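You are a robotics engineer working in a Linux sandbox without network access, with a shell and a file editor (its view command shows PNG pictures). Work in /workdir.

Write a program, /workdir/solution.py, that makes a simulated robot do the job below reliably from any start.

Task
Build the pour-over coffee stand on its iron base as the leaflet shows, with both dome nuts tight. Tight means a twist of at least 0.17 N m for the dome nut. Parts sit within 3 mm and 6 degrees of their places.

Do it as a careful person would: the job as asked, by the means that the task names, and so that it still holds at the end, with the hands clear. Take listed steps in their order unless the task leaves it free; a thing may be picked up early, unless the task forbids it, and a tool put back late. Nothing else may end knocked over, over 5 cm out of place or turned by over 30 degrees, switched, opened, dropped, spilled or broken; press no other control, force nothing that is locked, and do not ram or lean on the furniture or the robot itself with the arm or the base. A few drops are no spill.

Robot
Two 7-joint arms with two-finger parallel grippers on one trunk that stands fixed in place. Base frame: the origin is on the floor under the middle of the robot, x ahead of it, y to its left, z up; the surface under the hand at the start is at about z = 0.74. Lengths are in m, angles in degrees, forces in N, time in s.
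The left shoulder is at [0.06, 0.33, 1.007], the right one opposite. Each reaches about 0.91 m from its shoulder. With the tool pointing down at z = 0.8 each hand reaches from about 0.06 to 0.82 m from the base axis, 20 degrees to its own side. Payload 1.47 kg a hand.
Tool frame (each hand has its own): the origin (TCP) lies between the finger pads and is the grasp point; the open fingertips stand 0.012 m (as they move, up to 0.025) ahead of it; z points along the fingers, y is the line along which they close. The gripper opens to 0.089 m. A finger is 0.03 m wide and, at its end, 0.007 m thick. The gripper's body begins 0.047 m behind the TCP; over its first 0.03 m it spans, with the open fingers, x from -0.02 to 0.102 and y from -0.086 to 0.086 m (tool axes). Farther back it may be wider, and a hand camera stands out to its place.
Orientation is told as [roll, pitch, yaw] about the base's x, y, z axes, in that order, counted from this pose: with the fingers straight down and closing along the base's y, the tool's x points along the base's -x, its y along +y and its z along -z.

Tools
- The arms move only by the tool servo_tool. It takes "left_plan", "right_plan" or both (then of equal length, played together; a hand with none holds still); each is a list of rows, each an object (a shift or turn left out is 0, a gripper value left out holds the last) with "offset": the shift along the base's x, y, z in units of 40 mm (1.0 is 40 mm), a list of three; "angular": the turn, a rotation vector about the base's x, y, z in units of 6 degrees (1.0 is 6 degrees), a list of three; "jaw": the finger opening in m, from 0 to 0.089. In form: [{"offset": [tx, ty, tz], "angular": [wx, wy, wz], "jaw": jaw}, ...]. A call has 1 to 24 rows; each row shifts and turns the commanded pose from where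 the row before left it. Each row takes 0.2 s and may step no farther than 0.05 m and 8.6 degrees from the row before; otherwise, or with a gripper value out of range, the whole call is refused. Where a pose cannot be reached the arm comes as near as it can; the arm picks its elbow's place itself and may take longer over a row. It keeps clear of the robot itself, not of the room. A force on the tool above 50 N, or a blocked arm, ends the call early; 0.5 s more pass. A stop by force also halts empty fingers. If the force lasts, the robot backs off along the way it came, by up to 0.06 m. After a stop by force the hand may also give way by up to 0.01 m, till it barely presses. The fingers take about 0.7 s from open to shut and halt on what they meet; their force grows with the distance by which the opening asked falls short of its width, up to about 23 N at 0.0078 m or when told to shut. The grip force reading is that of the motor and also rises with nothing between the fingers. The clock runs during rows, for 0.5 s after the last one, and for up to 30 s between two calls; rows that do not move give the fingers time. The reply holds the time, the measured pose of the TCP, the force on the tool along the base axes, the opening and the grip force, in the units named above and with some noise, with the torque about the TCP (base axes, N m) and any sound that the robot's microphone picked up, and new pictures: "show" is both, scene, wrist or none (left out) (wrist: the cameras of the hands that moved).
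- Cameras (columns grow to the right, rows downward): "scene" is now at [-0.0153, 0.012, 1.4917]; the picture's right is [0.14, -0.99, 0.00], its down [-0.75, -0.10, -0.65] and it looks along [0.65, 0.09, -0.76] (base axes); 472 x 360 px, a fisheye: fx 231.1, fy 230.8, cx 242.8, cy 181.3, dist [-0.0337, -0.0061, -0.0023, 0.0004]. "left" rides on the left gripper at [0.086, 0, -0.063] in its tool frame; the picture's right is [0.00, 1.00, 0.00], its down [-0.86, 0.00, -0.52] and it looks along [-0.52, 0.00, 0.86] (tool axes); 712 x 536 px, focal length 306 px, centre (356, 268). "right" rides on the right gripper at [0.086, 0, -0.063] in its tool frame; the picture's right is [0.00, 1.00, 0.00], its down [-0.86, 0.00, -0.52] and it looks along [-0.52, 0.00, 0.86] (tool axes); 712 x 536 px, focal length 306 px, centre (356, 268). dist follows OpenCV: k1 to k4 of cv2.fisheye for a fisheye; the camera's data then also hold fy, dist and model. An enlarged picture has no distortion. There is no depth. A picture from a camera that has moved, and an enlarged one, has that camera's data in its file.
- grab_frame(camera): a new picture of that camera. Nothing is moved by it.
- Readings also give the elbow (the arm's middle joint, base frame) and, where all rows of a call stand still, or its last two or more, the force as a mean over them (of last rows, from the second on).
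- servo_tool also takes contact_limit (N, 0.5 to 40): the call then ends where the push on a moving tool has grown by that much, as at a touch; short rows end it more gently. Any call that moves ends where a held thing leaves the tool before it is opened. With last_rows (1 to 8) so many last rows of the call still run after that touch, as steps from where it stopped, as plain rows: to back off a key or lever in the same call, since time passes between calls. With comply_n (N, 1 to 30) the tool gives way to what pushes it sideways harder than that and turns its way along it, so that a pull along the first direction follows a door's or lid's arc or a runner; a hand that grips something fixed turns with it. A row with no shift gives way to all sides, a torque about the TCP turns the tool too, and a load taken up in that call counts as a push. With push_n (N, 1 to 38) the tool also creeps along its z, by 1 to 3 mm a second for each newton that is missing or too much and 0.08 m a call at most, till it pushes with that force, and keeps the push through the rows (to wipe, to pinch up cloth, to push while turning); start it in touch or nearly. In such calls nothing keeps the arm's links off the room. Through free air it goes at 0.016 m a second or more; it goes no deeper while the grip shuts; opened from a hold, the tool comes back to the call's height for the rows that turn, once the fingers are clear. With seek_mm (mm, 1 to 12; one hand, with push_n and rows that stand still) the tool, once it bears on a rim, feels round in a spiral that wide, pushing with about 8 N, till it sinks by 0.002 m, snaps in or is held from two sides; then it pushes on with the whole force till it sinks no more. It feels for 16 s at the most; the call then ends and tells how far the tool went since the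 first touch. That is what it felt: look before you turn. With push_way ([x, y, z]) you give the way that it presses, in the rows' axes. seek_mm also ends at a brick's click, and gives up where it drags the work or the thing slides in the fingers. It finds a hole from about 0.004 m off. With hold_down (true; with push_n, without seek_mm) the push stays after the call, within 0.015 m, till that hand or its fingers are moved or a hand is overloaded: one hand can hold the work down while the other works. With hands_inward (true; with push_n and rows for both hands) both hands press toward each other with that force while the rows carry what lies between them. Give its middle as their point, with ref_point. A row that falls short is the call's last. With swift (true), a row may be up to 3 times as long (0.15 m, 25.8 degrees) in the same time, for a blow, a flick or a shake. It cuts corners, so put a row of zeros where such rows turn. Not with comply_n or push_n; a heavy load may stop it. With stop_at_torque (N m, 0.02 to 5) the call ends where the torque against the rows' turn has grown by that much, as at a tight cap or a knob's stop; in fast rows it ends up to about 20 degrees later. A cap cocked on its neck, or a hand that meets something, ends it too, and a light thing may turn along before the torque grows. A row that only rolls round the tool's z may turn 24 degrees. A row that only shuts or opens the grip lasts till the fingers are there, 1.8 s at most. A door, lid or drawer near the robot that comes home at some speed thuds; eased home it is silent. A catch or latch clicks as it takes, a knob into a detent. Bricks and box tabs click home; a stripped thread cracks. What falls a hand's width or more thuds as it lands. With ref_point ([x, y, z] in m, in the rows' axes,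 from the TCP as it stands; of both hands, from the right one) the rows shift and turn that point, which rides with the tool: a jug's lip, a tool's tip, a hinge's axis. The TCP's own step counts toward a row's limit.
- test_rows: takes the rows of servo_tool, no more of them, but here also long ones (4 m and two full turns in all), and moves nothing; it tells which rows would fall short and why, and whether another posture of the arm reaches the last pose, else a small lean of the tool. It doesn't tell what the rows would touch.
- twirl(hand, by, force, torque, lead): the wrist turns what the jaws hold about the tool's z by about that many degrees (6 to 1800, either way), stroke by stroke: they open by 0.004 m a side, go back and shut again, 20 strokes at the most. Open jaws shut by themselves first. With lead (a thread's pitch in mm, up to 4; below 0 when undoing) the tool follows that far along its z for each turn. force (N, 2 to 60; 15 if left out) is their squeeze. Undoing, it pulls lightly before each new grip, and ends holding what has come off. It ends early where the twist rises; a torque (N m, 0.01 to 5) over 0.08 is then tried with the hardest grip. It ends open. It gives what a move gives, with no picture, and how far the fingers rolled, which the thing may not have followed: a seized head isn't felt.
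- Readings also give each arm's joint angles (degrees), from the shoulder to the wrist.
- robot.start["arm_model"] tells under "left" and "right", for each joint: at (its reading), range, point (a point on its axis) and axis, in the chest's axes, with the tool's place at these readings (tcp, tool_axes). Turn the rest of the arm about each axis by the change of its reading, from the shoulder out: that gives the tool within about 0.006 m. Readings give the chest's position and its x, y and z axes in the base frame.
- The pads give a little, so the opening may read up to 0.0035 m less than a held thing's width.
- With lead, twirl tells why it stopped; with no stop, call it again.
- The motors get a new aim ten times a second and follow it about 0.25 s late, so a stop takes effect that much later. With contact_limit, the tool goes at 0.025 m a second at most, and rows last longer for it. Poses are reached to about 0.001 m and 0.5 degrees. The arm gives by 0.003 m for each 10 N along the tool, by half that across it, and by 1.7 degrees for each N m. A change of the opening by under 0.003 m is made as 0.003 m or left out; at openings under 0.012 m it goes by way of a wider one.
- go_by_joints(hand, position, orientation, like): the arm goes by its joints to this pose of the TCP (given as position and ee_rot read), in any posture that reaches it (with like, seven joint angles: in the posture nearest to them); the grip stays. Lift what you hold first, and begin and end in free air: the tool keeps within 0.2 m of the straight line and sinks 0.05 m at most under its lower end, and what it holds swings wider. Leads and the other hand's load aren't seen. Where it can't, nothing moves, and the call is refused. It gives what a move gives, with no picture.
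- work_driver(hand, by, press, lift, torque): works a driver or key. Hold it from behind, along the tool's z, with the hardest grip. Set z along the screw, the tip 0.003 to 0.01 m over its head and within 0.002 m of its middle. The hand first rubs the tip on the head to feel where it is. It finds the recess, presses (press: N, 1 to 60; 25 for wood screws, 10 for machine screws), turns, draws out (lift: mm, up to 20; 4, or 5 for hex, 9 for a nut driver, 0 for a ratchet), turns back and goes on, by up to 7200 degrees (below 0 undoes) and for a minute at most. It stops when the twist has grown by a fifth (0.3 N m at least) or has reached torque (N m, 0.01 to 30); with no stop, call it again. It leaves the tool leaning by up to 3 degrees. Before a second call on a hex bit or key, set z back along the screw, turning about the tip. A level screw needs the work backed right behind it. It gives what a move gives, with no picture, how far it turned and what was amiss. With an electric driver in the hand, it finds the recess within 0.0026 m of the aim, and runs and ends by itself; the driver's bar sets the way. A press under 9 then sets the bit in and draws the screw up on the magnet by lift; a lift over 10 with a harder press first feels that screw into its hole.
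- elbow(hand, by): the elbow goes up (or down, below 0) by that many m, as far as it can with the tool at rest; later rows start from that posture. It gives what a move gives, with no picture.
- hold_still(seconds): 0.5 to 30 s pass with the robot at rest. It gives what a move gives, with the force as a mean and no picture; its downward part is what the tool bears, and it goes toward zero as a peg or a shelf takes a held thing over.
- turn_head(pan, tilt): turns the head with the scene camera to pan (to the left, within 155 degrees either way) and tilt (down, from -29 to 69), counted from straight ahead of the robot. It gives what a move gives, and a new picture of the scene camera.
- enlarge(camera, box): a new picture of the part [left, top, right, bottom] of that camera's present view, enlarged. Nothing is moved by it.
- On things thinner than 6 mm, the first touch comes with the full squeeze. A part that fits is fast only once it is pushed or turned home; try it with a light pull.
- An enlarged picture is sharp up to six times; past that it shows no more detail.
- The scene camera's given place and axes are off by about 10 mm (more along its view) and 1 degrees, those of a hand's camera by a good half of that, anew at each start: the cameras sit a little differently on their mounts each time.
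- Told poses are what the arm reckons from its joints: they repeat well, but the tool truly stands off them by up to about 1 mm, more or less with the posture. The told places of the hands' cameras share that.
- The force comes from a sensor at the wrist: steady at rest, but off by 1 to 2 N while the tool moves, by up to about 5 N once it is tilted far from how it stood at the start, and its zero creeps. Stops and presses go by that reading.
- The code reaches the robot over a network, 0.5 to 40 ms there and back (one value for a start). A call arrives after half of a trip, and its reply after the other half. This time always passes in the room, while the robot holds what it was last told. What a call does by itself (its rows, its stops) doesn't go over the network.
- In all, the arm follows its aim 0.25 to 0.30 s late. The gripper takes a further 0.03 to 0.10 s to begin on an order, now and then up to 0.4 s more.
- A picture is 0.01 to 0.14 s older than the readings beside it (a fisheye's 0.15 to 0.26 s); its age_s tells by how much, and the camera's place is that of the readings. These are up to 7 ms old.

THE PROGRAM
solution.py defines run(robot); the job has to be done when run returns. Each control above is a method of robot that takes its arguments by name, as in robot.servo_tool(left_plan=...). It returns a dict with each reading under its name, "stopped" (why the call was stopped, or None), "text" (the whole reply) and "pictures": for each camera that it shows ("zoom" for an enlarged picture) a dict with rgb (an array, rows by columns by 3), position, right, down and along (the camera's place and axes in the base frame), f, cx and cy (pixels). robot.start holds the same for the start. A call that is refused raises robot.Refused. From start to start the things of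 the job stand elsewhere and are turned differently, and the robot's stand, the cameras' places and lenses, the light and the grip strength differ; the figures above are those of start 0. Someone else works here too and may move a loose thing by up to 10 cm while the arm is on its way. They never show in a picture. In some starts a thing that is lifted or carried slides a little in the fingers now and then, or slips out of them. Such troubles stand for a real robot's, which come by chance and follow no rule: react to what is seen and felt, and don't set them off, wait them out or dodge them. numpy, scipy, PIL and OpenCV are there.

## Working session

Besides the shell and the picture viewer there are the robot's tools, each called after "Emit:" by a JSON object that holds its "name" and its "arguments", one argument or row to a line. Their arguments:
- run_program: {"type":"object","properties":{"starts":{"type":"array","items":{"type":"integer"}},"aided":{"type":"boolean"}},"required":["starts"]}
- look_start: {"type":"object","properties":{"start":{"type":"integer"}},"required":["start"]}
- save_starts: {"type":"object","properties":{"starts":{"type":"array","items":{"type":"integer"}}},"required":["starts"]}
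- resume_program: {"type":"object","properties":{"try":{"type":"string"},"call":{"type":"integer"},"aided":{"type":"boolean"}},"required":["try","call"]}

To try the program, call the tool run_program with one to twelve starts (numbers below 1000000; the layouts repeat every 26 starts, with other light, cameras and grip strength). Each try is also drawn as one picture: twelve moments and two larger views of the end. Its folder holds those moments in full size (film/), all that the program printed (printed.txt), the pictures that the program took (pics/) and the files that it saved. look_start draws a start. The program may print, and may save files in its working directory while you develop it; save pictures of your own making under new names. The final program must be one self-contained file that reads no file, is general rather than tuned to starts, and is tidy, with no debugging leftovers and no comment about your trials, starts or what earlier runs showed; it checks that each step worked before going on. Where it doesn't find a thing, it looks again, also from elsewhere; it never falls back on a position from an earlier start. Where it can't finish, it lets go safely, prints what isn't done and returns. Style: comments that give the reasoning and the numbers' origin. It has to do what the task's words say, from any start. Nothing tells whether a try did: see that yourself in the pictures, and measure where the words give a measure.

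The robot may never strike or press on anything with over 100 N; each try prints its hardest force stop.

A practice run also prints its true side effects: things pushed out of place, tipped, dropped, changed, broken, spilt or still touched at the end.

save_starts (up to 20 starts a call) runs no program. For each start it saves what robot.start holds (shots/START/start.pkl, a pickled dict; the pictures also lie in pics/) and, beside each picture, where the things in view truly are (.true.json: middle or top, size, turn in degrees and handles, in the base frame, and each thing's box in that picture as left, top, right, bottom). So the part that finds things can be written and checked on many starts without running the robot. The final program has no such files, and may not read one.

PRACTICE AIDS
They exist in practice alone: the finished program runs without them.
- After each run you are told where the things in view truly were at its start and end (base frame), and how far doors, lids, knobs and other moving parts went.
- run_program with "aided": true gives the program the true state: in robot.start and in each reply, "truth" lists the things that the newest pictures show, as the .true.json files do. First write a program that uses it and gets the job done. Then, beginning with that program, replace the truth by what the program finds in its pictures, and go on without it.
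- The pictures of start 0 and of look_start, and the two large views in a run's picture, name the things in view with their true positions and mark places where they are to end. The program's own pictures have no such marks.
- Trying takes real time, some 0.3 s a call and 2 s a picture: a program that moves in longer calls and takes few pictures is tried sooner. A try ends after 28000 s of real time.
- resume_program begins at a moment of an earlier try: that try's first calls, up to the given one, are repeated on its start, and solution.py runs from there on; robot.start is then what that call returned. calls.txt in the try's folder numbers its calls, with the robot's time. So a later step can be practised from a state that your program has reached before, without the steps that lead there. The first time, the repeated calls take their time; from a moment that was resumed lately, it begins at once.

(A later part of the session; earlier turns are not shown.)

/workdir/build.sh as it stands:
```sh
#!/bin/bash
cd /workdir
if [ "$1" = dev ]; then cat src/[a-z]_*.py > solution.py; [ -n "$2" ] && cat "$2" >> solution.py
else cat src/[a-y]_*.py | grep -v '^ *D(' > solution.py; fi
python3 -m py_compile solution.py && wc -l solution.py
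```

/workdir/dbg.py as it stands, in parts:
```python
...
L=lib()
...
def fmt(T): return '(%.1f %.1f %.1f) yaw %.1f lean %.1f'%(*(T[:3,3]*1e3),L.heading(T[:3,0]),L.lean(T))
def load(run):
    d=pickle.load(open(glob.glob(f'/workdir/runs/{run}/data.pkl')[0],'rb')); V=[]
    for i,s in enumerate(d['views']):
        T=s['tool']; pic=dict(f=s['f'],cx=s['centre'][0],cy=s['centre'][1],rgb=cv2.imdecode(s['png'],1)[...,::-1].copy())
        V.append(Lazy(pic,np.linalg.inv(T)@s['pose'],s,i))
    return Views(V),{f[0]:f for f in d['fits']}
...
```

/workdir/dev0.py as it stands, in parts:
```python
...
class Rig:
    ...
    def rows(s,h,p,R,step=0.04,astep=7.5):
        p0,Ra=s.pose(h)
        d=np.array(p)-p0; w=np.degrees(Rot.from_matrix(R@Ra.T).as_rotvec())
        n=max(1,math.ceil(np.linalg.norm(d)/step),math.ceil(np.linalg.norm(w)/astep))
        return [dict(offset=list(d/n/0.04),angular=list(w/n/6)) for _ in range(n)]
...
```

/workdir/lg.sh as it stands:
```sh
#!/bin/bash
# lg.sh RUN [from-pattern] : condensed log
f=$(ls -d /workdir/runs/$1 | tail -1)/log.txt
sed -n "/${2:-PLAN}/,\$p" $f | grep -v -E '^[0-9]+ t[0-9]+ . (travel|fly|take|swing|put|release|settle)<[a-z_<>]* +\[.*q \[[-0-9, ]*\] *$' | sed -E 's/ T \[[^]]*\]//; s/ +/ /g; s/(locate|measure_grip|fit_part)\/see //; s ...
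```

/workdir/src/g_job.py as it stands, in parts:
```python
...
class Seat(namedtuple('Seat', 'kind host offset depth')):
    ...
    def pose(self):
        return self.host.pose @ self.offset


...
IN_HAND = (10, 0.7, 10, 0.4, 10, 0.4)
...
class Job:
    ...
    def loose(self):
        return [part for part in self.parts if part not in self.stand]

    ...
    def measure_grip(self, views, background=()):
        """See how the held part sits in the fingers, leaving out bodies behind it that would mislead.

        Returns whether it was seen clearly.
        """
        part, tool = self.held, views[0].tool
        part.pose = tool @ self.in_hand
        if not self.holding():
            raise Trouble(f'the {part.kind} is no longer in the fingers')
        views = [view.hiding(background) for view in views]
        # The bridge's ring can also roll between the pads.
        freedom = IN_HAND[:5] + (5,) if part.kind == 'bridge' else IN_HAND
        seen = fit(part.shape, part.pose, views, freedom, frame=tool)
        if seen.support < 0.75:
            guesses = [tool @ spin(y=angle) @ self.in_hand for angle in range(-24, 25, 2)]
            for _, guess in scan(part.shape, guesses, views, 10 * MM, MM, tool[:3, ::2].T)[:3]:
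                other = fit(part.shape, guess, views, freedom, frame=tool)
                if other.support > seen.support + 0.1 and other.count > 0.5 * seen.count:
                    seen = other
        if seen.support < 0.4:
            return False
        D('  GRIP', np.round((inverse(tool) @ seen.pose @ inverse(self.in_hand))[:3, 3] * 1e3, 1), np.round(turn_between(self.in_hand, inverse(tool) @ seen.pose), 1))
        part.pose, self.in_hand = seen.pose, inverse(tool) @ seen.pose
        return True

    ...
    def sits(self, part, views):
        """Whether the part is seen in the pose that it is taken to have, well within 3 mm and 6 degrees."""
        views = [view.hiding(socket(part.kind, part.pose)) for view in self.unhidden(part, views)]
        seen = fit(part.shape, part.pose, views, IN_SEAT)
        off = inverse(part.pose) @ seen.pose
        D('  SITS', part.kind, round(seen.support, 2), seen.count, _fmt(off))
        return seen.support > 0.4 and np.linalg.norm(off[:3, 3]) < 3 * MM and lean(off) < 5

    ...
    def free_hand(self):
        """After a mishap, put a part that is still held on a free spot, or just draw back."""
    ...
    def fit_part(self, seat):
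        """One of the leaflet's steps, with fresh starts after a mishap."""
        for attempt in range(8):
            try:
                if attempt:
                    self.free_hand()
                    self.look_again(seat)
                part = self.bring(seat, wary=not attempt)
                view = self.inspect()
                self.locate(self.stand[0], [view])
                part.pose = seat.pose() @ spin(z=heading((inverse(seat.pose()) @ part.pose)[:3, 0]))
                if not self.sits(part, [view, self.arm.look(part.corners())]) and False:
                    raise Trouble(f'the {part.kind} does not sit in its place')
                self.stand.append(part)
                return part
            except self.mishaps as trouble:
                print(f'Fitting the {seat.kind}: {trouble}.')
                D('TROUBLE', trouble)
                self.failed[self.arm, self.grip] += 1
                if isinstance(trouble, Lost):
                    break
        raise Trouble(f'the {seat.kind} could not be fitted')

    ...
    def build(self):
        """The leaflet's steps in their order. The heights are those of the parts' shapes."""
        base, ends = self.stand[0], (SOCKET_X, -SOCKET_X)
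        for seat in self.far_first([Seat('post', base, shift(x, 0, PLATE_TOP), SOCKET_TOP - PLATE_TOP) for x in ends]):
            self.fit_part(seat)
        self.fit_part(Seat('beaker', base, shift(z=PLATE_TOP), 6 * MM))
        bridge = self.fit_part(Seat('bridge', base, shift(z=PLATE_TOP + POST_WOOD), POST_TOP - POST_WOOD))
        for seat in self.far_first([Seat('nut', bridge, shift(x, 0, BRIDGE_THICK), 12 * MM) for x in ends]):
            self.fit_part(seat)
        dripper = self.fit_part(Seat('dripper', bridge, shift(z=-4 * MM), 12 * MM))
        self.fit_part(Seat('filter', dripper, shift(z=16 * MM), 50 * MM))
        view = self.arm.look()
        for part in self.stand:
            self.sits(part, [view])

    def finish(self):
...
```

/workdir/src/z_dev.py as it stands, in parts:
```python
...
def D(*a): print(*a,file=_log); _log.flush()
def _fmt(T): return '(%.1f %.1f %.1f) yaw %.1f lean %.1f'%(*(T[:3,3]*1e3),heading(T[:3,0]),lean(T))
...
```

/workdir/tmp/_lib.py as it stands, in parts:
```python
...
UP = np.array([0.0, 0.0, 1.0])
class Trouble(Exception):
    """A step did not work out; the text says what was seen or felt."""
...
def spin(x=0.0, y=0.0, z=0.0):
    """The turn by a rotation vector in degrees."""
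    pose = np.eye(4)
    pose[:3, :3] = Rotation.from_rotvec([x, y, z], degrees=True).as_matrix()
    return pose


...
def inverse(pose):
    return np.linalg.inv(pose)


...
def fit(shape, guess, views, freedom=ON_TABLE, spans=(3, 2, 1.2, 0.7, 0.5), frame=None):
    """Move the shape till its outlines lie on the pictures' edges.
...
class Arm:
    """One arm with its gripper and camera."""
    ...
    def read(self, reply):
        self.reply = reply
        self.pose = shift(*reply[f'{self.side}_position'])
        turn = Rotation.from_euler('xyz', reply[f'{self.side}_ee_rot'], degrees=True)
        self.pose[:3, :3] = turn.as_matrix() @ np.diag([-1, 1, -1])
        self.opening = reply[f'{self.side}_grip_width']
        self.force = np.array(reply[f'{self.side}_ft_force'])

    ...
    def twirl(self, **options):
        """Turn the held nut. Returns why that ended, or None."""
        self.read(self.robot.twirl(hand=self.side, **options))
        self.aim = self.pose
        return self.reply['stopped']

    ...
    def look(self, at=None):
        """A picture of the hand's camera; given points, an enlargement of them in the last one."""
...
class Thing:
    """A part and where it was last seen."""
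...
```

```bash
cd /workdir && W=260 ./lg.sh 019_start3 "PLAN nut left 10.2" | grep -v "try_pose\|look_again" | sed -n 1,50p
```

```text
PLAN nut left 10.2 grip 0 285 255 (691.0 149.8 739.8) yaw -0.6 lean 0.0 
 fit#371 expect/see dripper v[102] sup 0.00 n 0 moved [0. 0. 0.] (445.7 -164.0 738.6) yaw 1.0 lean 0.0
 fit#372 expect/see filter v[102] sup 0.00 n 0 moved [0. 0. 0.] (683.8 -189.1 739.2) yaw -0.2 lean 0.0
 fit#373 expect/see nut v[102] sup 1.00 n 30 moved [-0.1 -0. -0.1] (690.8 149.8 739.9) yaw -75.6 lean 0.0
 fit#374 nut v[103, 104] sup 0.87 n 210 moved [-0.8 -0.7 0.3] (691.2 149.1 740.4) yaw -75.1 lean 0.0
384 t684 L feel<take  [690.8, 148.7, 792.7] F [0.1, 0.9, 0.8] jaw 40.1/0 q [14, 48, 2, 75, -2, 56, -57] 
385 t686 L feel<take  [690.9, 149.2, 767.1] F [-0.6, 0.9, 0.7] jaw 40.1/0 q [14, 50, 2, 75, -2, 54, -57] 
 fit#375 take/see nut v[105] sup 0.98 n 41 moved [-0.3 0.4 -0.3] (690.9 149.6 740.1) yaw -74.4 lean 0.0
387 t687 L set_jaw<take [690.8, 149.2, 767.4] F [-0.4, 1.3, 1.1] jaw 24.3/28 q [14, 50, 2, 76, -2, 53, -57] 
390 t692 L travel<put [672.4, 124.3, 926.2] F [-0.1, 1.0, 0.6] jaw 0.0/21 q [20, 37, -2, 70, 1, 71, -34] STOP stopped in row 4 (left hand): the held thing left the tool; the commanded pose is now the measured one ['heard: thud']
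TROUBLE a part slipped out of the left hand
391 t693 L free_hand<fit_part [672.5, 123.8, 951.0] F [-0.1, 0.9, 0.3] jaw 0.0/22 q [20, 37, -2, 67, 1, 75, -34] 
FOUND nut (675.3 131.2 740.6) yaw -75.1 lean 0.0 0.85 was (691.2 149.1 740.1) yaw -75.1 lean 0.0
PLAN nut left 10.5 grip 1 150 345 (675.3 131.2 740.6) yaw -75.1 lean 0.0 relay (450.0 212.0 738.7) yaw 0.0 lean 0.0
 fit#509 nut v[118, 119] sup 0.96 n 207 moved [ 0.3 -0.7 -0.5] (675.6 131.5 740.3) yaw 75.8 lean 0.0
436 t758 L feel<take  [678.5, 144.2, 794.4] F [0.2, 0.9, 0.8] jaw 40.5/0 q [3, 46, 12, 79, 6, 54, 83] 
437 t760 L feel<take  [677.3, 138.0, 769.9] F [0.0, 0.8, 0.7] jaw 40.5/0 q [3, 48, 12, 80, 6, 52, 83] 
 fit#510 take/see nut v[120] sup 0.90 n 42 moved [-0.2 -2. -0.5] (675.4 131.5 739.9) yaw 75.9 lean 0.0
439 t761 L set_jaw<take [677.3, 138.0, 770.0] F [0.4, 0.7, 0.9] jaw 24.9/28 q [3, 48, 12, 80, 6, 52, 83] 
441 t764 L travel<set_aside [629.8, 153.5, 801.4] F [-0.2, 0.9, 0.2] jaw 0.0/21 q [0, 40, 15, 89, 4, 56, 66] STOP stopped in row 5 (left hand): the held thing left the tool; the commanded pose is now the measured one 
TROUBLE a part slipped out of the left hand
442 t766 L free_hand<fit_part [633.6, 158.8, 826.2] F [-0.2, 0.8, 0.7] jaw 0.0/21 q [0, 38, 15, 87, 4, 60, 66] 
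FOUND nut (651.3 138.6 740.6) yaw 76.2 lean 0.0 0.83 was (675.6 131.5 740.1) yaw 75.8 lean 0.0
PLAN nut left 9.5 grip 2 255 345 (651.3 138.6 740.6) yaw 76.2 lean 0.0 relay (510.0 192.0 738.7) yaw 0.0 lean 0.0
 fit#644 nut v[133, 134] sup 0.82 n 205 moved [ 0.2 0.1 -1.1] (651.5 138.7 739.7) yaw -28.6 lean 0.0
487 t830 L feel<take  [640.0, 144.8, 794.2] F [0.0, 0.5, 0.9] jaw 40.1/0 q [12, 31, 4, 109, 2, 24, -14] 
488 t832 L feel<take  [646.2, 142.4, 769.8] F [0.0, 0.6, 0.4] jaw 40.1/0 q [13, 35, 4, 107, 1, 22, -14] 
 fit#645 take/see nut v[135] sup 1.00 n 44 moved [-0.5 0. -0.2] (651.0 138.7 739.5) yaw -28.8 lean 0.0
490 t834 L set_jaw<take [646.2, 142.5, 769.9] F [0.2, 0.5, 0.8] jaw 24.9/28 q [13, 35, 4, 107, 1, 22, -14] 
 fit#646 set_aside/measure_grip nut v[136] sup 0.90 n 29 moved [-0.2 0.5 0.3] (509.4 192.8 764.5) yaw -15.0 lean 0.2
 GRIP [-0. -0.4 -0.4] [ 0.1 -0.3 0. ]
495 t841 L set_aside<fetch [503.7, 195.1, 783.3] F [-0.1, 0.3, 0.1] jaw 24.9/28 q [18, 12, -1, 143, 0, 9, 2] 
496 t844 L feel<set_aside  [504.2, 194.9, 769.8] F [-0.2, 1.1, 0.9] jaw 24.9/28 q [18, 14, -1, 143, 0, 7, 2] STOP touch12 
497 t845 L set_jaw<release [504.2, 194.9, 769.8] F [0.2, 0.5, 0.7] jaw 39.1/0 q [18, 14, -1, 143, 0, 7, 2] 
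PLAN nut left 10.4 grip 0 345 255 (510.1 192.8 739.0) yaw 0.0 lean 0.0 
 fit#647 nut v[137, 138] sup 0.91 n 205 moved [ 0.5 -0.6 0.7] (509.6 193.3 739.7) yaw -15.7 lean 0.0
506 t856 L feel<take  [509.1, 193.0, 792.1] F [-0.1, 0.7, 0.3] jaw 39.1/0 q [17, 16, 0, 128, 0, 35, 1] 
507 t857 L feel<take  [509.8, 192.9, 766.9] F [0.0, 0.7, 0.6] jaw 39.1/0 q [16, 19, 0, 128, 0, 31, 1] 
 fit#648 take/see nut v[139] sup 1.00 n 41 moved [0.2 0.1 0.1] (509.9 193.3 739.8) yaw -16.0 lean 0.0
509 t859 L set_jaw<take [509.8, 192.9, 767.0] F [-0.3, 0.8, 0.8] jaw 24.9/28 q [17, 19, 0, 128, 0, 31, 1] 
 fit#649 put/measure_grip nut v[140, 141] sup 0.99 n 86 moved [ 0.8 -0.5 0.9] (639.9 82.1 900.3) yaw -15.1 lean 0.7
 GRIP [ 0.6 0.3 -0.9] [-0. 0.5 0. ]
 fit#650 bridge v[140, 141] sup 0.93 n 363 moved [0. 0. 0.] (663.3 -0.0 864.7) yaw 90.2 lean 0.0
517 t871 L feel<put  [662.5, 76.1, 906.7] F [0.8, 1.0, 1.0] jaw 24.9/28 q [21, 40, 2, 69, -1, 70, 9] STOP touch18 
 left True True 7.57 [-0.21 0.06]
518 t934 L twirl<screw {'by': 1800, 'lead': 1.0, 'torque': 0.25} [665.2, 75.0, 904.0] F [-0.1, 0.8, 0.4] jaw 37.6/0 q [3, 45, 33, 67, -24, 74, -159] ['fingers rolled: 1080.0', 'strokes: 7']
519 t994 L twirl<screw {'by': 1800, 'lead': 1.0, 'torque': 0.25} [664.8, 75.1, 901.5] F [-0.2, 1.1, 0.4] jaw 37.2/0 q [2, 45, 33, 68, -24, 72, -160] ['fingers rolled: 900.0', 'strokes: 6']
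520 t1036 L twirl<screw {'by': 1800, 'lead': 1.0, 'torque': 0.25} [664.4, 76.0, 900.7] F [-0.1, 1.1, 0.5] jaw 36.5/0 q [28, 41, -8, 69, 5, 70, 71] STOP the twist at the wrist rose to the torque asked for ['fingers rolled: 213.0', 'strokes: 5', 'stopped: the tw
521 t1037 L set_jaw<release [664.4, 76.0, 900.7] F [0.0, 1.0, 0.6] jaw 40.5/0 q [28, 41, -8, 69, 5, 70, 71] 
526 t1046 L set_jaw<inspect [573.3, 0.5, 1020.2] F [-0.1, 1.1, 0.4] jaw 88.7/0 q [26, 28, 8, 70, -4, 81, -135] 
```

```bash
cd /workdir && python3 dbg.py 019_start3 1.0 2 v56 f58 f61 v55 && cat dbg.py | sed -n 1,70p
```

```text
import numpy as np,cv2,pickle,json,glob,sys
from PIL import Image
def lib(*parts):
    import types
    m=types.ModuleType('lib'); src=''.join(open(f).read() for f in sorted(glob.glob('/workdir/src/[a-y]_*.py')))
    sys.modules['lib']=m; open('/workdir/tmp/_lib.py','w').write(src); exec(compile(src,'/workdir/tmp/_lib.py','exec'),m.__dict__); return m
L=lib()
def overlay(view,items,cover=(),mask=True):
    im=view.rgb.copy()
    if mask:
        m=view.hiding(cover).free; e=cv2.morphologyEx(m,cv2.MORPH_GRADIENT,np.ones((2,2),np.uint8))>0; im[e]=(0,120,255)
    for shape,T in items:
        shape=L.SHAPES[shape] if isinstance(shape,str) else shape
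        ln=L.outline(shape,T,view,view.hiding(cover).free,5)
        if not len(ln.points): continue
        sc=view.scale(ln.points); off,seen=L.nearest_edges(view,ln,np.maximum(0.0005*sc,2.))
        ok=seen&(abs(off)<1.5*np.hypot(0.7,0.0002*sc))
        for u,o in zip(view.project(ln.points),ok): cv2.circle(im,tuple(((u-0.5)*8).astype(int)),7,(0,255,0) if o else (255,0,255),-1,cv2.LINE_AA,3)
    return im
def sheet(ims,out,cols=2,scale=1):
    ims=list(ims)
    while len(ims)%cols: ims.append(ims[0]*0)
    a=np.vstack([np.hstack(ims[i:i+cols]) for i in range(0,len(ims),cols)])
    if scale!=1: a=cv2.resize(a,None,fx=scale,fy=scale,interpolation=cv2.INTER_AREA)
    Image.fromarray(a).save(out)
def oldviews(run,start,hand):
    out=[]
    for p in pickle.load(open(f'runs/{run}_start{start}/shots.pkl','rb')):
        if p['hand']==hand:
            T=np.eye(4);T[:3,3],T[:3,:3]=p['pose']; out.append(L.View(p,None,T,p['jaw']))
    return out
NAMES={'iron stand base':'base','walnut post':'post','glass beaker':'beaker','brass bridge':'bridge','teal dripper':'dripper','mesh filter':'filter','dome nut':'nut'}
def truth(s):
    d={}
    for c in ('scene','left','right'):
        for t in json.load(open(f'/workdir/shots/{s%26}/pics/000_{c}.true.json'))['things']:
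            if t['name'] in NAMES: d[(t['name'],tuple(t['centre']))]=(NAMES[t['name']],L.shift(*t['centre'][:2],t['foot_top_z'][0])@L.spin(z=t['yaw']))
    return list(d.values())
def fmt(T): return '(%.1f %.1f %.1f) yaw %.1f lean %.1f'%(*(T[:3,3]*1e3),L.heading(T[:3,0]),L.lean(T))
def load(run):
    d=pickle.load(open(glob.glob(f'/workdir/runs/{run}/data.pkl')[0],'rb')); V=[]
    for i,s in enumerate(d['views']):
        T=s['tool']; pic=dict(f=s['f'],cx=s['centre'][0],cy=s['centre'][1],rgb=cv2.imdecode(s['png'],1)[...,::-1].copy())
        V.append(Lazy(pic,np.linalg.inv(T)@s['pose'],s,i))
    return Views(V),{f[0]:f for f in d['fits']}
class Lazy:
    def __init__(s,pic,M,d,i): s.a=(pic,M,d,i); s.v=None
    def get(s):
        if s.v is None:
            pic,M,d,i=s.a; s.v=L.View(pic,d['tool'],M,d['opening']); s.v.side=d['side']; s.v.id=i
        return s.v
class Views:
    def __init__(s,V): s.V=V
    def __len__(s): return len(s.V)
    def __getitem__(s,i): return [v.get() for v in s.V[i]] if isinstance(i,slice) else s.V[i].get()
def fitview(V,f,j):
    import copy
    v=copy.copy(V[f[4][j]]); fr=f[6].get('free')
    if fr is not None: v.free=np.unpackbits(fr[j])[:v.free.size].reshape(v.free.shape)
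    return v
if __name__=='__main__':
    # dbg.py RUN scale cols items...   item: fN (fit N, all its views), fN:k (its k-th view) or vN (view)
    V,F=load(sys.argv[1]); ims=[]
    for it in sys.argv[4:]:
        if it[0]=='v': ims.append(V[int(it[1:])].rgb.copy()); cv2.putText(ims[-1],it,(5,20),0,0.7,(255,255,255),2)
        else:
            n,name,sh,g,ids,a,k,T=F[int(it[1:].split(':')[0])]
            ks=[int(it.split(':')[1])] if ':' in it else range(min(3,len(ids)))
            for j in ks:
                v=fitview(V,F[n],j)
```

View /workdir/tmp/a.png

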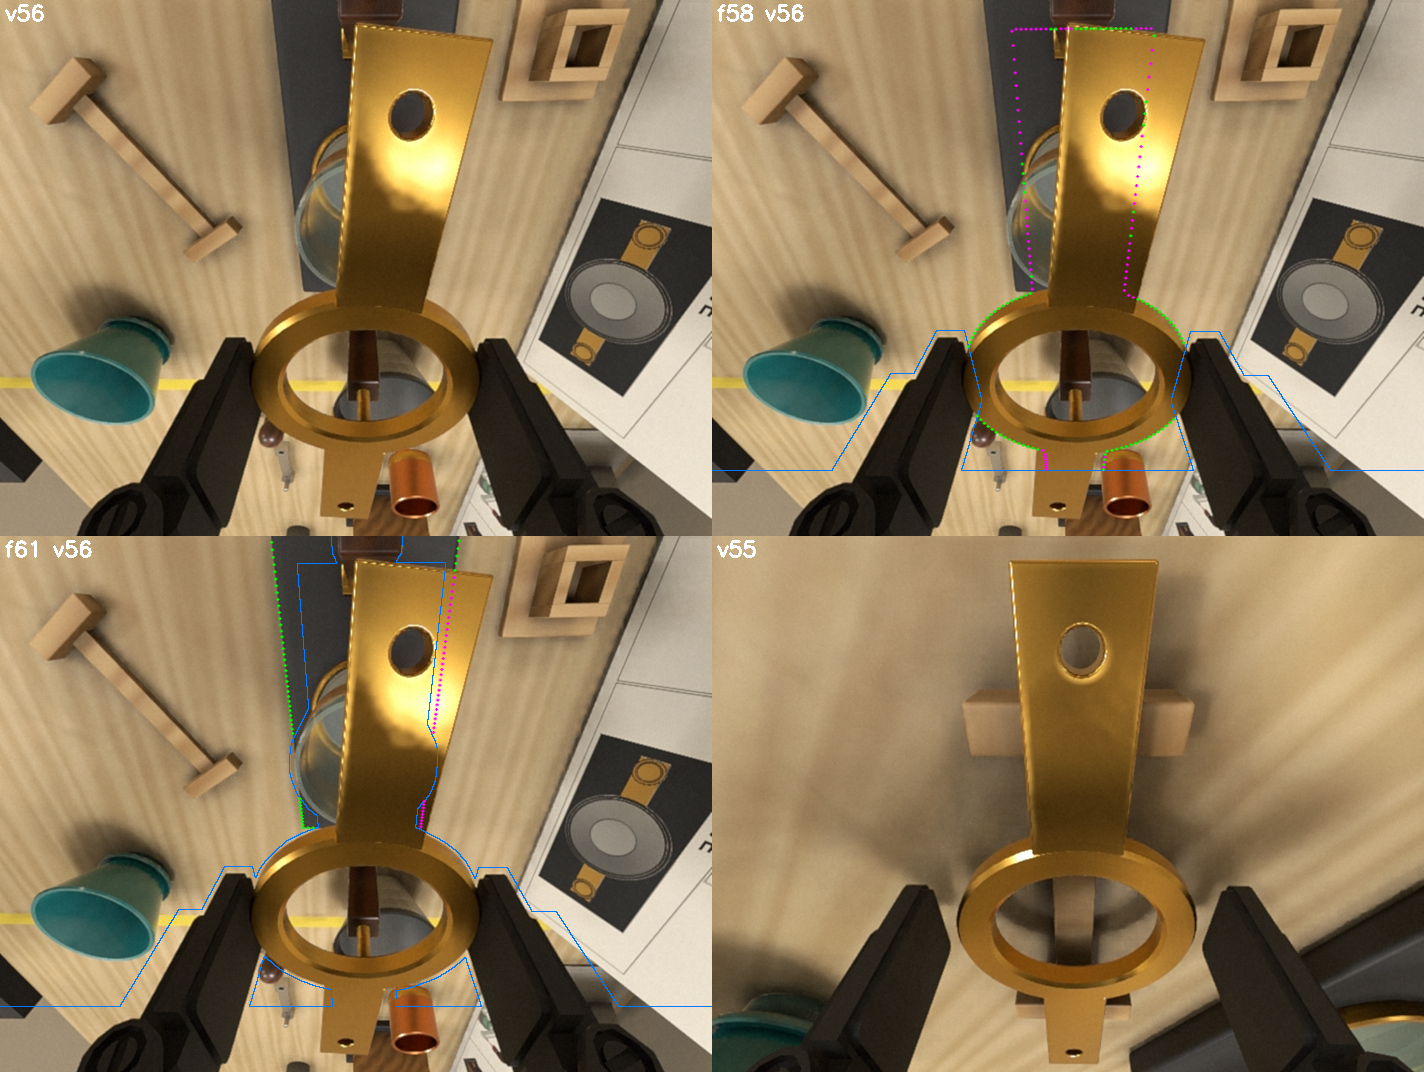

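```bash
cd /workdir && python3 - <<'E'
p='src/g_job.py'; s=open(p).read()
s=s.replace("""        freedom = IN_HAND[:5] + (5,) if part.kind == 'bridge' else IN_HAND
        seen = fit(part.shape, part.pose, views, freedom, frame=tool)
        if seen.support < 0.75:
            guesses = [tool @ spin(y=angle) @ self.in_hand for angle in range(-24, 25, 2)]
""","""        freedom, rolls = (IN_HAND[:5] + (5,), range(-20, 21, 2)) if part.kind == 'bridge' else (IN_HAND, [0])
        seen = fit(part.shape, part.pose, views, freedom, frame=tool)
        if seen.support < 0.75:
            guesses = [tool @ spin(y=angle) @ self.in_hand @ spin(z=roll) for angle in range(-24, 25, 2) for roll in rolls]
""")
s=s.replace(" and False:",":")
s=s.replace("""        view = self.arm.look()
        for part in self.stand:
            self.sits(part, [view])
""","")
open(p,'w').write(s)
E
cat > tmp/t11.py <<'E'
import sys,time; sys.path.insert(0,'/workdir')
import dbg; from dbg import *
V,F=load('019_start3'); n,name,sh,g,ids,a,k,T=F[57]
L.D=print
job=L.Job.__new__(L.Job); v=V[ids[0]]; job.held=L.Thing('bridge',g); job.in_hand=L.inverse(v.tool)@g; job.holding=lambda:True
t=time.time(); print(job.measure_grip([v]),fmt(job.held.pose),time.time()-t, L.fit(job.held.shape,job.held.pose,[v],L.IN_HAND,frame=v.tool)[1:])
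E
python3 tmp/t11.py
cat > tmp/drop.py <<'E'

# ---- drop harness
Job.screw = lambda self: self.arm.twirl(by=150, lead=1.0, torque=0.25)
_sits=Job.sits; Job.sits=lambda self,part,views: _sits(self,part,views) or part.kind=='nut'
_cnt=[None]; _servo=Arm.servo; _todo=[]; _rng=[None]
def _sv(self,rows,**o):
    if _cnt[0] is not None:
        if _cnt[0]<len(rows):
            k=min(_cnt[0],19); _cnt[0]=None; rows=[dict(r) for r in rows[:k+3]]; rows[min(k,len(rows)-1)]['jaw']=min(0.089,self.opening+0.008)
            _servo(self,rows+[{'offset':[0,0,0]}]*2); self.aim=self.pose; D('DROP at',_fmt(self.pose)); raise Trouble('dropped on purpose')
        _cnt[0]-=len(rows)
    return _servo(self,rows,**o)
Arm.servo=_sv
_travel=Job.travel
def _tv(self,goal):
    if _rng[0] is None:
        _rng[0]=np.random.default_rng(int(abs(self.stand[0].pose[1,3])*1e7)); _todo[:]=[k for k in DROPS if _rng[0].random()<DROP_P]; D('TODO',_todo)
    if self.held.kind in _todo and self.held not in _dropped:
        _todo.remove(self.held.kind); _dropped.append(self.held); _cnt[0]=int(_rng[0].integers(4,20))
    try: _travel(self,goal)
    finally:
        if _cnt[0] is not None: _todo.append(self.held.kind); _dropped.remove(self.held)
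        _cnt[0]=None
_dropped=[]; Job.travel=_tv
_la=Job.look_again
def _look_again(self,seat):
    _tr.clear()
    try: _la(self,seat)
    finally: D('TRUE',[(t['centre'],t['foot_top_z']) for t in _tr.values() if t['name'].endswith(seat.kind) and 'crank' not in t['name']])
Job.look_again=_look_again; _tr={}
_lk2=Arm.look
def _lk3(self,*a,**k):
    v=_lk2(self,*a,**k)
    for t in _spy[0].truth: _tr[t['name'],tuple(t['centre'])]=t
    return v
Arm.look=_lk3
_fp2=Job.fit_part
def _fp3(self,seat):
    try: return _fp2(self,seat)
    except Trouble as t:
        if seat.kind not in('post','beaker','dripper'): raise
        D('GAVE UP',t); print('GAVE UP',t)
        if seat.kind=='dripper': raise
        self.free_hand(); p=[p for p in self.loose() if p.kind==seat.kind]; p=next((q for q in p if q in _dropped),p[0]); self.parts.remove(p)
        if seat.kind=='post': _broken.append(1)
    finally:
        if seat.kind=='beaker' and _broken: raise Trouble('no posts')
Job.fit_part=_fp3; _broken=[]
E
(cat tmp/drop.py; echo "DROPS=['post','post','beaker','bridge','dripper','filter']; DROP_P=0.7") > tmp/x.py; ./build.sh dev tmp/x.py
```

```text
  GRIP [-0.7  0.3  3.4] [0.  0.3 5.4]
True (664.5 -26.7 895.4) yaw 84.9 lean 0.3 1.7947018146514893 (0.9926470588235294, 136)
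1643 solution.py
```

Emit:
{"name": "run_program", "arguments": {
  "starts": [1,4,5,6,8,11],
  "aided": true
}}

```text
start 1: the program ran to its end; ended at 874 s after 573 calls; force stops 0; side effects: none; picture: runs/020_start1/film.png
truly, at the start (base frame, m): iron stand base middle [0.655, 0.019, 0.759], turned -92.0 degrees; walnut post middle [0.763, 0.113, 0.814], turned -83.0 degrees; walnut post middle [0.771, 0.053, 0.814], turned -83.0 degrees; glass beaker middle [0.381, 0.058, 0.786], turned 95.0 degrees; brass bridge middle [0.5, 0.012, 0.758], turned -94.0 degrees; teal dripper middle [0.518, -0.166, 0.773], turned 23.0 degrees; mesh filter middle [0.699, -0.179, 0.772], turned -160.0 degrees; dome nut middle [0.613, 0.211, 0.75], turned 82.0 degrees; dome nut middle [0.494, 0.133, 0.75], turned -4.0 degrees; crank grip middle [0.565, -0.288, 0.758], turned -90.0 degrees; bridge rest middle [0.5, 0.012, 0.747], turned -94.0 degrees; crank nut middle [0.645, -0.278, 0.749], turned -90.0 degrees; mill crank middle [0.565, -0.391, 0.751], turned -90.0 degrees; crank spacer middle [0.645, -0.335, 0.744], turned -90.0 degrees; grind setting ring middle [0.645, -0.4, 0.75], turned -90.0 degrees; spoked bearing ring middle [0.725, -0.298, 0.75], turned -90.0 degrees
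truly, at the end (base frame, m): iron stand base middle [0.655, 0.019, 0.759], turned -92.0 degrees; walnut post middle [0.652, -0.057, 0.82], turned -3.0 degrees; walnut post middle [0.659, 0.095, 0.82], turned -93.0 degrees; glass beaker middle [0.654, 0.019, 0.8], turned 110.0 degrees; brass bridge middle [0.656, 0.02, 0.87], turned 88.0 degrees; teal dripper middle [0.656, 0.021, 0.895], turned 18.0 degrees; mesh filter middle [0.657, 0.02, 0.91], turned -90.0 degrees; dome nut middle [0.658, 0.095, 0.89], turned -71.0 degrees; dome nut middle [0.652, -0.056, 0.89], turned -171.0 degrees; brown carton back bottom flap middle [0.436, 0.67, 0.751], turned to 0.0 degrees (shut 90.0, open 0.0); brown carton back wall middle [0.525, 0.67, 0.751], turned to 178.0 degrees (shut 90.0, open 0.0); brown carton front bottom flap middle [0.436, 0.81, 0.742], turned to 0.0 degrees (shut 90.0, open 0.0); ring burr middle [0.56, -0.628, 0.75], turned -90.0 degrees; brown carton left bottom flap middle [0.44, 0.84, 0.748], turned to 0.0 degrees (shut 90.0, open 0.0); grounds drawer middle [0.597, -0.725, 0.762], turned -90.0 degrees; brown carton back top flap middle [0.614, 0.67, 0.751], turned to 0.0 degrees (shut 90.0, open 0.0)
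truly, parts that move: brown carton back bottom flap turns from 90 (shut) to 0 (open) degrees: 0 at the start, 0 to 0 on the way, 0 at the end; brown carton right bottom flap turns from 90 (shut) to 0 (open) degrees: -0 at the start, -0 to -0 on the way, -0 at the end; brown carton back wall turns from 90 (shut) to 0 (open) degrees: 178 at the start, 178 to 178 on the way, 178 at the end; brown carton right wall turns from 90 (shut) to 0 (open) degrees: 2 at the start, 2 to 2 on the way, 2 at the end; brown carton front bottom flap turns from 90 (shut) to 0 (open) degrees: 0 at the start, 0 to 0 on the way, 0 at the end; brown carton left bottom flap turns from 90 (shut) to 0 (open) degrees: 0 at the start, 0 to 0 on the way, 0 at the end; brown carton back top flap turns from 90 (shut) to 0 (open) degrees: 0 at the start, 0 to 0 on the way, 0 at the end; brown carton right top flap turns from 90 (shut) to 0 (open) degrees: -0 at the start, -0 to -0 on the way, -0 at the end
Fitting the post: dropped on purpose.
Fitting the beaker: dropped on purpose.
Fitting the bridge: dropped on purpose.
Fitting the dripper: dropped on purpose.
Fitting the filter: dropped on purpose.
The stand is built.

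start 4: the program ran to its end; ended at 1266 s after 798 calls; force stops 0; side effects: none; picture: runs/020_start4/film.png
truly, at the start (base frame, m): iron stand base middle [0.651, 0.101, 0.759], turned -90.0 degrees; walnut post middle [0.76, 0.152, 0.814], turned -82.0 degrees; walnut post middle [0.769, 0.092, 0.814], turned -82.0 degrees; glass beaker middle [0.724, 0.27, 0.786], turned -31.0 degrees; brass bridge middle [0.527, 0.071, 0.758], turned -97.0 degrees; teal dripper middle [0.487, -0.107, 0.773], turned -38.0 degrees; mesh filter middle [0.727, -0.075, 0.772], turned 67.0 degrees; dome nut middle [0.572, 0.278, 0.75], turned -107.0 degrees; dome nut middle [0.531, 0.197, 0.75], turned 9.0 degrees; crank grip middle [0.565, -0.238, 0.758], turned -90.0 degrees; bridge rest middle [0.527, 0.071, 0.747], turned -97.0 degrees; crank nut middle [0.645, -0.228, 0.749], turned -90.0 degrees; mill crank middle [0.565, -0.341, 0.751], turned -90.0 degrees; crank spacer middle [0.645, -0.285, 0.744], turned -90.0 degrees; grind setting ring middle [0.645, -0.35, 0.75], turned -90.0 degrees; spoked bearing ring middle [0.725, -0.248, 0.75], turned -90.0 degrees
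truly, at the end (base frame, m): iron stand base middle [0.651, 0.101, 0.759], turned -90.0 degrees; walnut post middle [0.651, 0.177, 0.82], turned 90.0 degrees; glass beaker middle [0.651, 0.102, 0.8], turned -128.0 degrees; brass bridge middle [0.527, 0.071, 0.758], turned -97.0 degrees; teal dripper middle [0.487, -0.107, 0.773], turned -38.0 degrees; mesh filter middle [0.727, -0.075, 0.772], turned 67.0 degrees; brown carton back bottom flap middle [0.436, 0.72, 0.751], turned to 0.0 degrees (shut 90.0, open 0.0); brown carton back wall middle [0.525, 0.72, 0.751], turned to 178.0 degrees (shut 90.0, open 0.0); ring burr middle [0.56, -0.578, 0.75], turned -90.0 degrees; red tape gun middle [0.569, 0.504, 0.769], turned 10.0 degrees; grounds drawer middle [0.597, -0.675, 0.762], turned -90.0 degrees; brown carton left bottom flap middle [0.44, 0.89, 0.748], turned to 0.0 degrees (shut 90.0, open 0.0); brown carton back top flap middle [0.614, 0.72, 0.751], turned to 0.0 degrees (shut 90.0, open 0.0)
truly, parts that move: brown carton back bottom flap turns from 90 (shut) to 0 (open) degrees: 0 at the start, 0 to 0 on the way, 0 at the end; brown carton back wall turns from 90 (shut) to 0 (open) degrees: 178 at the start, 178 to 178 on the way, 178 at the end; brown carton front bottom flap turns from 90 (shut) to 0 (open) degrees: 0 at the start, 0 to 0 on the way, 0 at the end; brown carton left bottom flap turns from 90 (shut) to 0 (open) degrees: 0 at the start, 0 to 0 on the way, 0 at the end; brown carton back top flap turns from 90 (shut) to 0 (open) degrees: 0 at the start, 0 to 0 on the way, 0 at the end
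Fitting the post: dropped on purpose.
Fitting the post: dropped on purpose.
Fitting the post: the right arm ended 12 mm from its aim.
Fitting the post: the right arm ended 11 mm from its aim.
Fitting the post: no hand can get at the post and its place.
Fitting the post: no hand can get at the post and its place.
Fitting the post: no hand can get at the post and its place.
Fitting the post: no hand can get at the post and its place.
Fitting the post: no hand can get at the post and its place.
Fitting the post: no hand can get at the post and its place.
Fitting the post: no hand can get at the post and its place.
Fitting the post: no hand can get at the post and its place.
GAVE UP the post could not be fitted
Fitting the beaker: dropped on purpose.
Fitting the beaker: the fingers met something on their way to the beaker.
Fitting the beaker: the fingers met something on their way to the beaker.
Giving up: no posts.
Not in place: dripper, filter, bridge, post, nut, nut.

start 5: the program ran to its end; ended at 814 s after 560 calls; force stops 0; side effects: none; picture: runs/020_start5/film.png
truly, at the start (base frame, m): iron stand base middle [0.664, -0.065, 0.759], turned -87.0 degrees; walnut post middle [0.766, 0.08, 0.814], turned -92.0 degrees; walnut post middle [0.764, 0.02, 0.814], turned -92.0 degrees; glass beaker middle [0.597, 0.092, 0.786], turned -122.0 degrees; brass bridge middle [0.546, -0.056, 0.758], turned -85.0 degrees; teal dripper middle [0.452, -0.23, 0.773], turned -58.0 degrees; mesh filter middle [0.619, -0.272, 0.772], turned 93.0 degrees; dome nut middle [0.411, 0.019, 0.75], turned 74.0 degrees; dome nut middle [0.503, 0.128, 0.75], turned -67.0 degrees; bridge rest middle [0.546, -0.056, 0.747], turned -85.0 degrees; crank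 grip middle [0.565, -0.388, 0.758], turned -90.0 degrees; crank nut middle [0.645, -0.378, 0.749], turned -90.0 degrees; crank spacer middle [0.645, -0.435, 0.744], turned -90.0 degrees; mill crank middle [0.565, -0.491, 0.751], turned -90.0 degrees; spoked bearing ring middle [0.725, -0.398, 0.75], turned -90.0 degrees
truly, at the end (base frame, m): iron stand base middle [0.664, -0.065, 0.759], turned -87.0 degrees; walnut post middle [0.668, -0.141, 0.82], turned -87.0 degrees; walnut post middle [0.661, 0.011, 0.82], turned -87.0 degrees; glass beaker middle [0.665, -0.065, 0.8], turned -72.0 degrees; brass bridge middle [0.664, -0.064, 0.87], turned 93.0 degrees; teal dripper middle [0.663, -0.064, 0.895], turned -17.0 degrees; mesh filter middle [0.664, -0.062, 0.91], turned -128.0 degrees; dome nut middle [0.668, -0.141, 0.89], turned -94.0 degrees; dome nut middle [0.66, 0.011, 0.89], turned 149.0 degrees; brown carton back bottom flap middle [0.436, 0.57, 0.751], turned to 0.0 degrees (shut 90.0, open 0.0); brown carton front bottom flap middle [0.436, 0.71, 0.742], turned to 0.0 degrees (shut 90.0, open 0.0); brown carton left bottom flap middle [0.44, 0.74, 0.748], turned to 0.0 degrees (shut 90.0, open 0.0); brown carton back wall middle [0.525, 0.57, 0.751], turned to 178.0 degrees (shut 90.0, open 0.0); brown carton left wall middle [0.525, 0.74, 0.748], turned to 2.0 degrees (shut 90.0, open 0.0); ring burr middle [0.56, -0.728, 0.75], turned -90.0 degrees; mill crank middle [0.565, -0.491, 0.751], turned -90.0 degrees
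truly, parts that move: brown carton right top flap turns from 90 (shut) to 0 (open) degrees: -0 at the start, -0 to -0 on the way, -0 at the end; brown carton back top flap turns from 90 (shut) to 0 (open) degrees: 0 at the start, 0 to 0 on the way, 0 at the end; brown carton right wall turns from 90 (shut) to 0 (open) degrees: 2 at the start, 2 to 2 on the way, 2 at the end; brown carton back bottom flap turns from 90 (shut) to 0 (open) degrees: 0 at the start, 0 to 0 on the way, 0 at the end; brown carton right bottom flap turns from 90 (shut) to 0 (open) degrees: -0 at the start, -0 to -0 on the way, -0 at the end; brown carton front bottom flap turns from 90 (shut) to 0 (open) degrees: 0 at the start, 0 to 0 on the way, 0 at the end; brown carton left bottom flap turns from 90 (shut) to 0 (open) degrees: 0 at the start, 0 to 0 on the way, 0 at the end; brown carton back wall turns from 90 (shut) to 0 (open) degrees: 178 at the start, 178 to 178 on the way, 178 at the end
Fitting the bridge: dropped on purpose.
Fitting the bridge: the fingers closed to 0 mm on the bridge.
Fitting the bridge: the fingers met something on their way to the bridge.
Fitting the nut: a part slipped out of the right hand.
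Fitting the filter: dropped on purpose.
The stand is built.

start 6: the program ran to its end; ended at 689 s after 429 calls; force stops 0; side effects: mill spacer was pushed out of place; picture: runs/020_start6/film.png
truly, at the start (base frame, m): iron stand base middle [0.665, -0.004, 0.759], turned -84.0 degrees; walnut post middle [0.773, 0.049, 0.814], turned -83.0 degrees; walnut post middle [0.78, -0.011, 0.814], turned -83.0 degrees; glass beaker middle [0.351, 0.043, 0.786], turned 45.0 degrees; brass bridge middle [0.521, -0.012, 0.758], turned -92.0 degrees; teal dripper middle [0.58, -0.193, 0.773], turned 4.0 degrees; mesh filter middle [0.714, -0.225, 0.772], turned -97.0 degrees; dome nut middle [0.714, 0.141, 0.75], turned 79.0 degrees; dome nut middle [0.549, 0.162, 0.75], turned 114.0 degrees; bridge rest middle [0.521, -0.012, 0.747], turned -92.0 degrees; red tape gun middle [0.569, 0.404, 0.769], turned 10.0 degrees; crank grip middle [0.565, -0.338, 0.758], turned -90.0 degrees; crank nut middle [0.645, -0.328, 0.749], turned -90.0 degrees; mill crank middle [0.565, -0.441, 0.751], turned -90.0 degrees; crank spacer middle [0.645, -0.385, 0.744], turned -90.0 degrees
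truly, at the end (base frame, m): iron stand base middle [0.665, -0.004, 0.759], turned -84.0 degrees; walnut post middle [0.673, -0.079, 0.82], turned -85.0 degrees; walnut post middle [0.656, 0.072, 0.82], turned -85.0 degrees; glass beaker middle [0.665, -0.004, 0.8], turned 42.0 degrees; brass bridge middle [0.665, -0.004, 0.87], turned -84.0 degrees; teal dripper middle [0.665, -0.004, 0.895], turned 46.0 degrees; mesh filter middle [0.651, -0.349, 0.772], turned 25.0 degrees; brown carton back bottom flap middle [0.436, 0.62, 0.751], turned to 0.0 degrees (shut 90.0, open 0.0); brown carton right bottom flap middle [0.44, 0.59, 0.744], turned to -0.0 degrees (shut 90.0, open 0.0); brown carton front bottom flap middle [0.436, 0.76, 0.742], turned to 0.0 degrees (shut 90.0, open 0.0); brown carton back wall middle [0.525, 0.62, 0.751], turned to 178.0 degrees (shut 90.0, open 0.0); brown carton left bottom flap middle [0.44, 0.79, 0.748], turned to 0.0 degrees (shut 90.0, open 0.0); brown carton right wall middle [0.525, 0.59, 0.744], turned to 2.0 degrees (shut 90.0, open 0.0); ring burr middle [0.56, -0.678, 0.75], turned -90.0 degrees; brown carton left wall middle [0.525, 0.79, 0.748], turned to 2.0 degrees (shut 90.0, open 0.0); brown carton back top flap middle [0.614, 0.62, 0.751], turned to 0.0 degrees (shut 90.0, open 0.0)
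truly, parts that move: brown carton back bottom flap turns from 90 (shut) to 0 (open) degrees: 0 at the start, 0 to 0 on the way, 0 at the end; brown carton right bottom flap turns from 90 (shut) to 0 (open) degrees: -0 at the start, -0 to -0 on the way, -0 at the end; brown carton front bottom flap turns from 90 (shut) to 0 (open) degrees: 0 at the start, 0 to 0 on the way, 0 at the end; brown carton back wall turns from 90 (shut) to 0 (open) degrees: 178 at the start, 178 to 178 on the way, 178 at the end; brown carton left bottom flap turns from 90 (shut) to 0 (open) degrees: 0 at the start, 0 to 0 on the way, 0 at the end; brown carton right wall turns from 90 (shut) to 0 (open) degrees: 2 at the start, 2 to 2 on the way, 2 at the end; brown carton left wall turns from 90 (shut) to 0 (open) degrees: 2 at the start, 2 to 2 on the way, 2 at the end; brown carton back top flap turns from 90 (shut) to 0 (open) degrees: 0 at the start, 0 to 0 on the way, 0 at the end
Fitting the post: dropped on purpose.
Fitting the filter: dropped on purpose.
Fitting the filter: the filter is nowhere to be seen.
Giving up: the filter could not be fitted.
Not in place: filter.

start 8: the program ran to its end; ended at 670 s after 494 calls; force stops 0; side effects: none; picture: runs/020_start8/film.png
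truly, at the start (base frame, m): iron stand base middle [0.646, 0.031, 0.759], turned -89.0 degrees; walnut post middle [0.769, 0.12, 0.814], turned -91.0 degrees; walnut post middle [0.767, 0.06, 0.814], turned -91.0 degrees; glass beaker middle [0.653, 0.244, 0.786], turned -30.0 degrees; brass bridge middle [0.513, 0.083, 0.758], turned -79.0 degrees; teal dripper middle [0.407, -0.095, 0.773], turned -88.0 degrees; mesh filter middle [0.693, -0.171, 0.772], turned -62.0 degrees; dome nut middle [0.552, 0.233, 0.75], turned 45.0 degrees; dome nut middle [0.385, 0.193, 0.75], turned -63.0 degrees; crank grip middle [0.565, -0.288, 0.758], turned -90.0 degrees; bridge rest middle [0.513, 0.083, 0.747], turned -79.0 degrees; crank nut middle [0.645, -0.278, 0.749], turned -90.0 degrees; mill crank middle [0.565, -0.391, 0.751], turned -90.0 degrees; red tape gun middle [0.569, 0.454, 0.769], turned 10.0 degrees; crank spacer middle [0.645, -0.335, 0.744], turned -90.0 degrees; grind setting ring middle [0.645, -0.4, 0.75], turned -90.0 degrees
truly, at the end (base frame, m): iron stand base middle [0.646, 0.031, 0.759], turned -89.0 degrees; walnut post middle [0.648, -0.044, 0.82], turned -89.0 degrees; walnut post middle [0.645, 0.107, 0.82], turned -89.0 degrees; glass beaker middle [0.646, 0.031, 0.8], turned 167.0 degrees; brass bridge middle [0.582, 0.075, 0.754], turned -99.0 degrees; teal dripper middle [0.407, -0.095, 0.773], turned -88.0 degrees; mesh filter middle [0.693, -0.171, 0.772], turned -62.0 degrees; dome nut middle [0.55, 0.238, 0.75], turned 48.0 degrees; dome nut middle [0.385, 0.193, 0.75], turned -63.0 degrees; brown carton back bottom flap middle [0.436, 0.67, 0.751], turned to 0.0 degrees (shut 90.0, open 0.0); brown carton right bottom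 flap middle [0.44, 0.64, 0.744], turned to -0.0 degrees (shut 90.0, open 0.0); brown carton back wall middle [0.525, 0.67, 0.751], turned to 178.0 degrees (shut 90.0, open 0.0); brown carton right wall middle [0.525, 0.64, 0.744], turned to 2.0 degrees (shut 90.0, open 0.0); brown carton front bottom flap middle [0.436, 0.81, 0.742], turned to 0.0 degrees (shut 90.0, open 0.0); ring burr middle [0.56, -0.628, 0.75], turned -90.0 degrees; brown carton left bottom flap middle [0.44, 0.84, 0.748], turned to 0.0 degrees (shut 90.0, open 0.0)
truly, parts that move: brown carton back bottom flap turns from 90 (shut) to 0 (open) degrees: 0 at the start, 0 to 0 on the way, 0 at the end; brown carton right bottom flap turns from 90 (shut) to 0 (open) degrees: -0 at the start, -0 to -0 on the way, -0 at the end; brown carton back wall turns from 90 (shut) to 0 (open) degrees: 178 at the start, 178 to 178 on the way, 178 at the end; brown carton right wall turns from 90 (shut) to 0 (open) degrees: 2 at the start, 2 to 2 on the way, 2 at the end; brown carton front bottom flap turns from 90 (shut) to 0 (open) degrees: 0 at the start, 0 to 0 on the way, 0 at the end; brown carton left bottom flap turns from 90 (shut) to 0 (open) degrees: 0 at the start, 0 to 0 on the way, 0 at the end; brown carton right top flap turns from 90 (shut) to 0 (open) degrees: -0 at the start, -0 to -0 on the way, -0 at the end; brown carton back top flap turns from 90 (shut) to 0 (open) degrees: 0 at the start, 0 to 0 on the way, 0 at the end
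Fitting the beaker: dropped on purpose.
Fitting the bridge: dropped on purpose.
Fitting the bridge: no hand can get at the bridge and its place.
Fitting the bridge: no hand can get at the bridge and its place.
Fitting the bridge: no hand can get at the bridge and its place.
Fitting the bridge: no hand can get at the bridge and its place.
Fitting the bridge: no hand can get at the bridge and its place.
Fitting the bridge: no hand can get at the bridge and its place.
Fitting the bridge: no hand can get at the bridge and its place.
Giving up: the bridge could not be fitted.
Not in place: dripper, filter, bridge, nut, nut.

start 11: the program ran to its end; ended at 816 s after 545 calls; force stops 0; side effects: none; picture: runs/020_start11/film.png
truly, at the start (base frame, m): iron stand base middle [0.657, -0.051, 0.759], turned 86.0 degrees; walnut post middle [0.773, -0.002, 0.814], turned -95.0 degrees; walnut post middle [0.768, -0.062, 0.814], turned -95.0 degrees; glass beaker middle [0.705, 0.121, 0.786], turned 126.0 degrees; brass bridge middle [0.536, -0.107, 0.758], turned -82.0 degrees; teal dripper middle [0.526, -0.285, 0.773], turned -166.0 degrees; mesh filter middle [0.722, -0.226, 0.772], turned -104.0 degrees; dome nut middle [0.443, -0.024, 0.75], turned 47.0 degrees; dome nut middle [0.472, 0.128, 0.75], turned -30.0 degrees; bridge rest middle [0.536, -0.107, 0.747], turned -82.0 degrees; red tape gun middle [0.569, 0.354, 0.769], turned 10.0 degrees; crank grip middle [0.565, -0.388, 0.758], turned -90.0 degrees; crank nut middle [0.645, -0.378, 0.749], turned -90.0 degrees; crank spacer middle [0.645, -0.435, 0.744], turned -90.0 degrees; post holder middle [0.771, -0.032, 0.756], turned -95.0 degrees; mill crank middle [0.565, -0.491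, 0.751], turned -90.0 degrees
truly, at the end (base frame, m): iron stand base middle [0.657, -0.051, 0.759], turned 86.0 degrees; walnut post middle [0.653, -0.127, 0.82], turned -94.0 degrees; walnut post middle [0.662, 0.025, 0.82], turned 176.0 degrees; glass beaker middle [0.657, -0.051, 0.8], turned 102.0 degrees; brass bridge middle [0.658, -0.051, 0.87], turned -94.0 degrees; teal dripper middle [0.658, -0.052, 0.895], turned 107.0 degrees; mesh filter middle [0.659, -0.05, 0.91], turned -56.0 degrees; dome nut middle [0.662, 0.025, 0.89], turned -78.0 degrees; dome nut middle [0.653, -0.127, 0.89], turned 150.0 degrees; brown carton back bottom flap middle [0.436, 0.57, 0.751], turned to 0.0 degrees (shut 90.0, open 0.0); brown carton right bottom flap middle [0.44, 0.54, 0.744], turned to -0.0 degrees (shut 90.0, open 0.0); brown carton front bottom flap middle [0.436, 0.71, 0.742], turned to 0.0 degrees (shut 90.0, open 0.0); brown carton left bottom flap middle [0.44, 0.74, 0.748], turned to 0.0 degrees (shut 90.0, open 0.0); brown carton back wall middle [0.525, 0.57, 0.751], turned to 178.0 degrees (shut 90.0, open 0.0); brown carton right wall middle [0.525, 0.54, 0.744], turned to 2.0 degrees (shut 90.0, open 0.0); brown carton left wall middle [0.525, 0.74, 0.748], turned to 2.0 degrees (shut 90.0, open 0.0)
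truly, parts that move: brown carton right top flap turns from 90 (shut) to 0 (open) degrees: -0 at the start, -0 to -0 on the way, -0 at the end; brown carton right wall turns from 90 (shut) to 0 (open) degrees: 2 at the start, 2 to 2 on the way, 2 at the end; brown carton back top flap turns from 90 (shut) to 0 (open) degrees: 0 at the start, 0 to 0 on the way, 0 at the end; brown carton back bottom flap turns from 90 (shut) to 0 (open) degrees: 0 at the start, 0 to 0 on the way, 0 at the end; brown carton right bottom flap turns from 90 (shut) to 0 (open) degrees: -0 at the start, -0 to -0 on the way, -0 at the end; brown carton front bottom flap turns from 90 (shut) to 0 (open) degrees: 0 at the start, 0 to 0 on the way, 0 at the end; brown carton left bottom flap turns from 90 (shut) to 0 (open) degrees: 0 at the start, 0 to 0 on the way, 0 at the end; brown carton back wall turns from 90 (shut) to 0 (open) degrees: 178 at the start, 178 to 178 on the way, 178 at the end
Fitting the post: dropped on purpose.
Fitting the beaker: the filter is not where it was.
Fitting the beaker: dropped on purpose.
Fitting the bridge: dropped on purpose.
Fitting the dripper: dropped on purpose.
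The stand is built.
```

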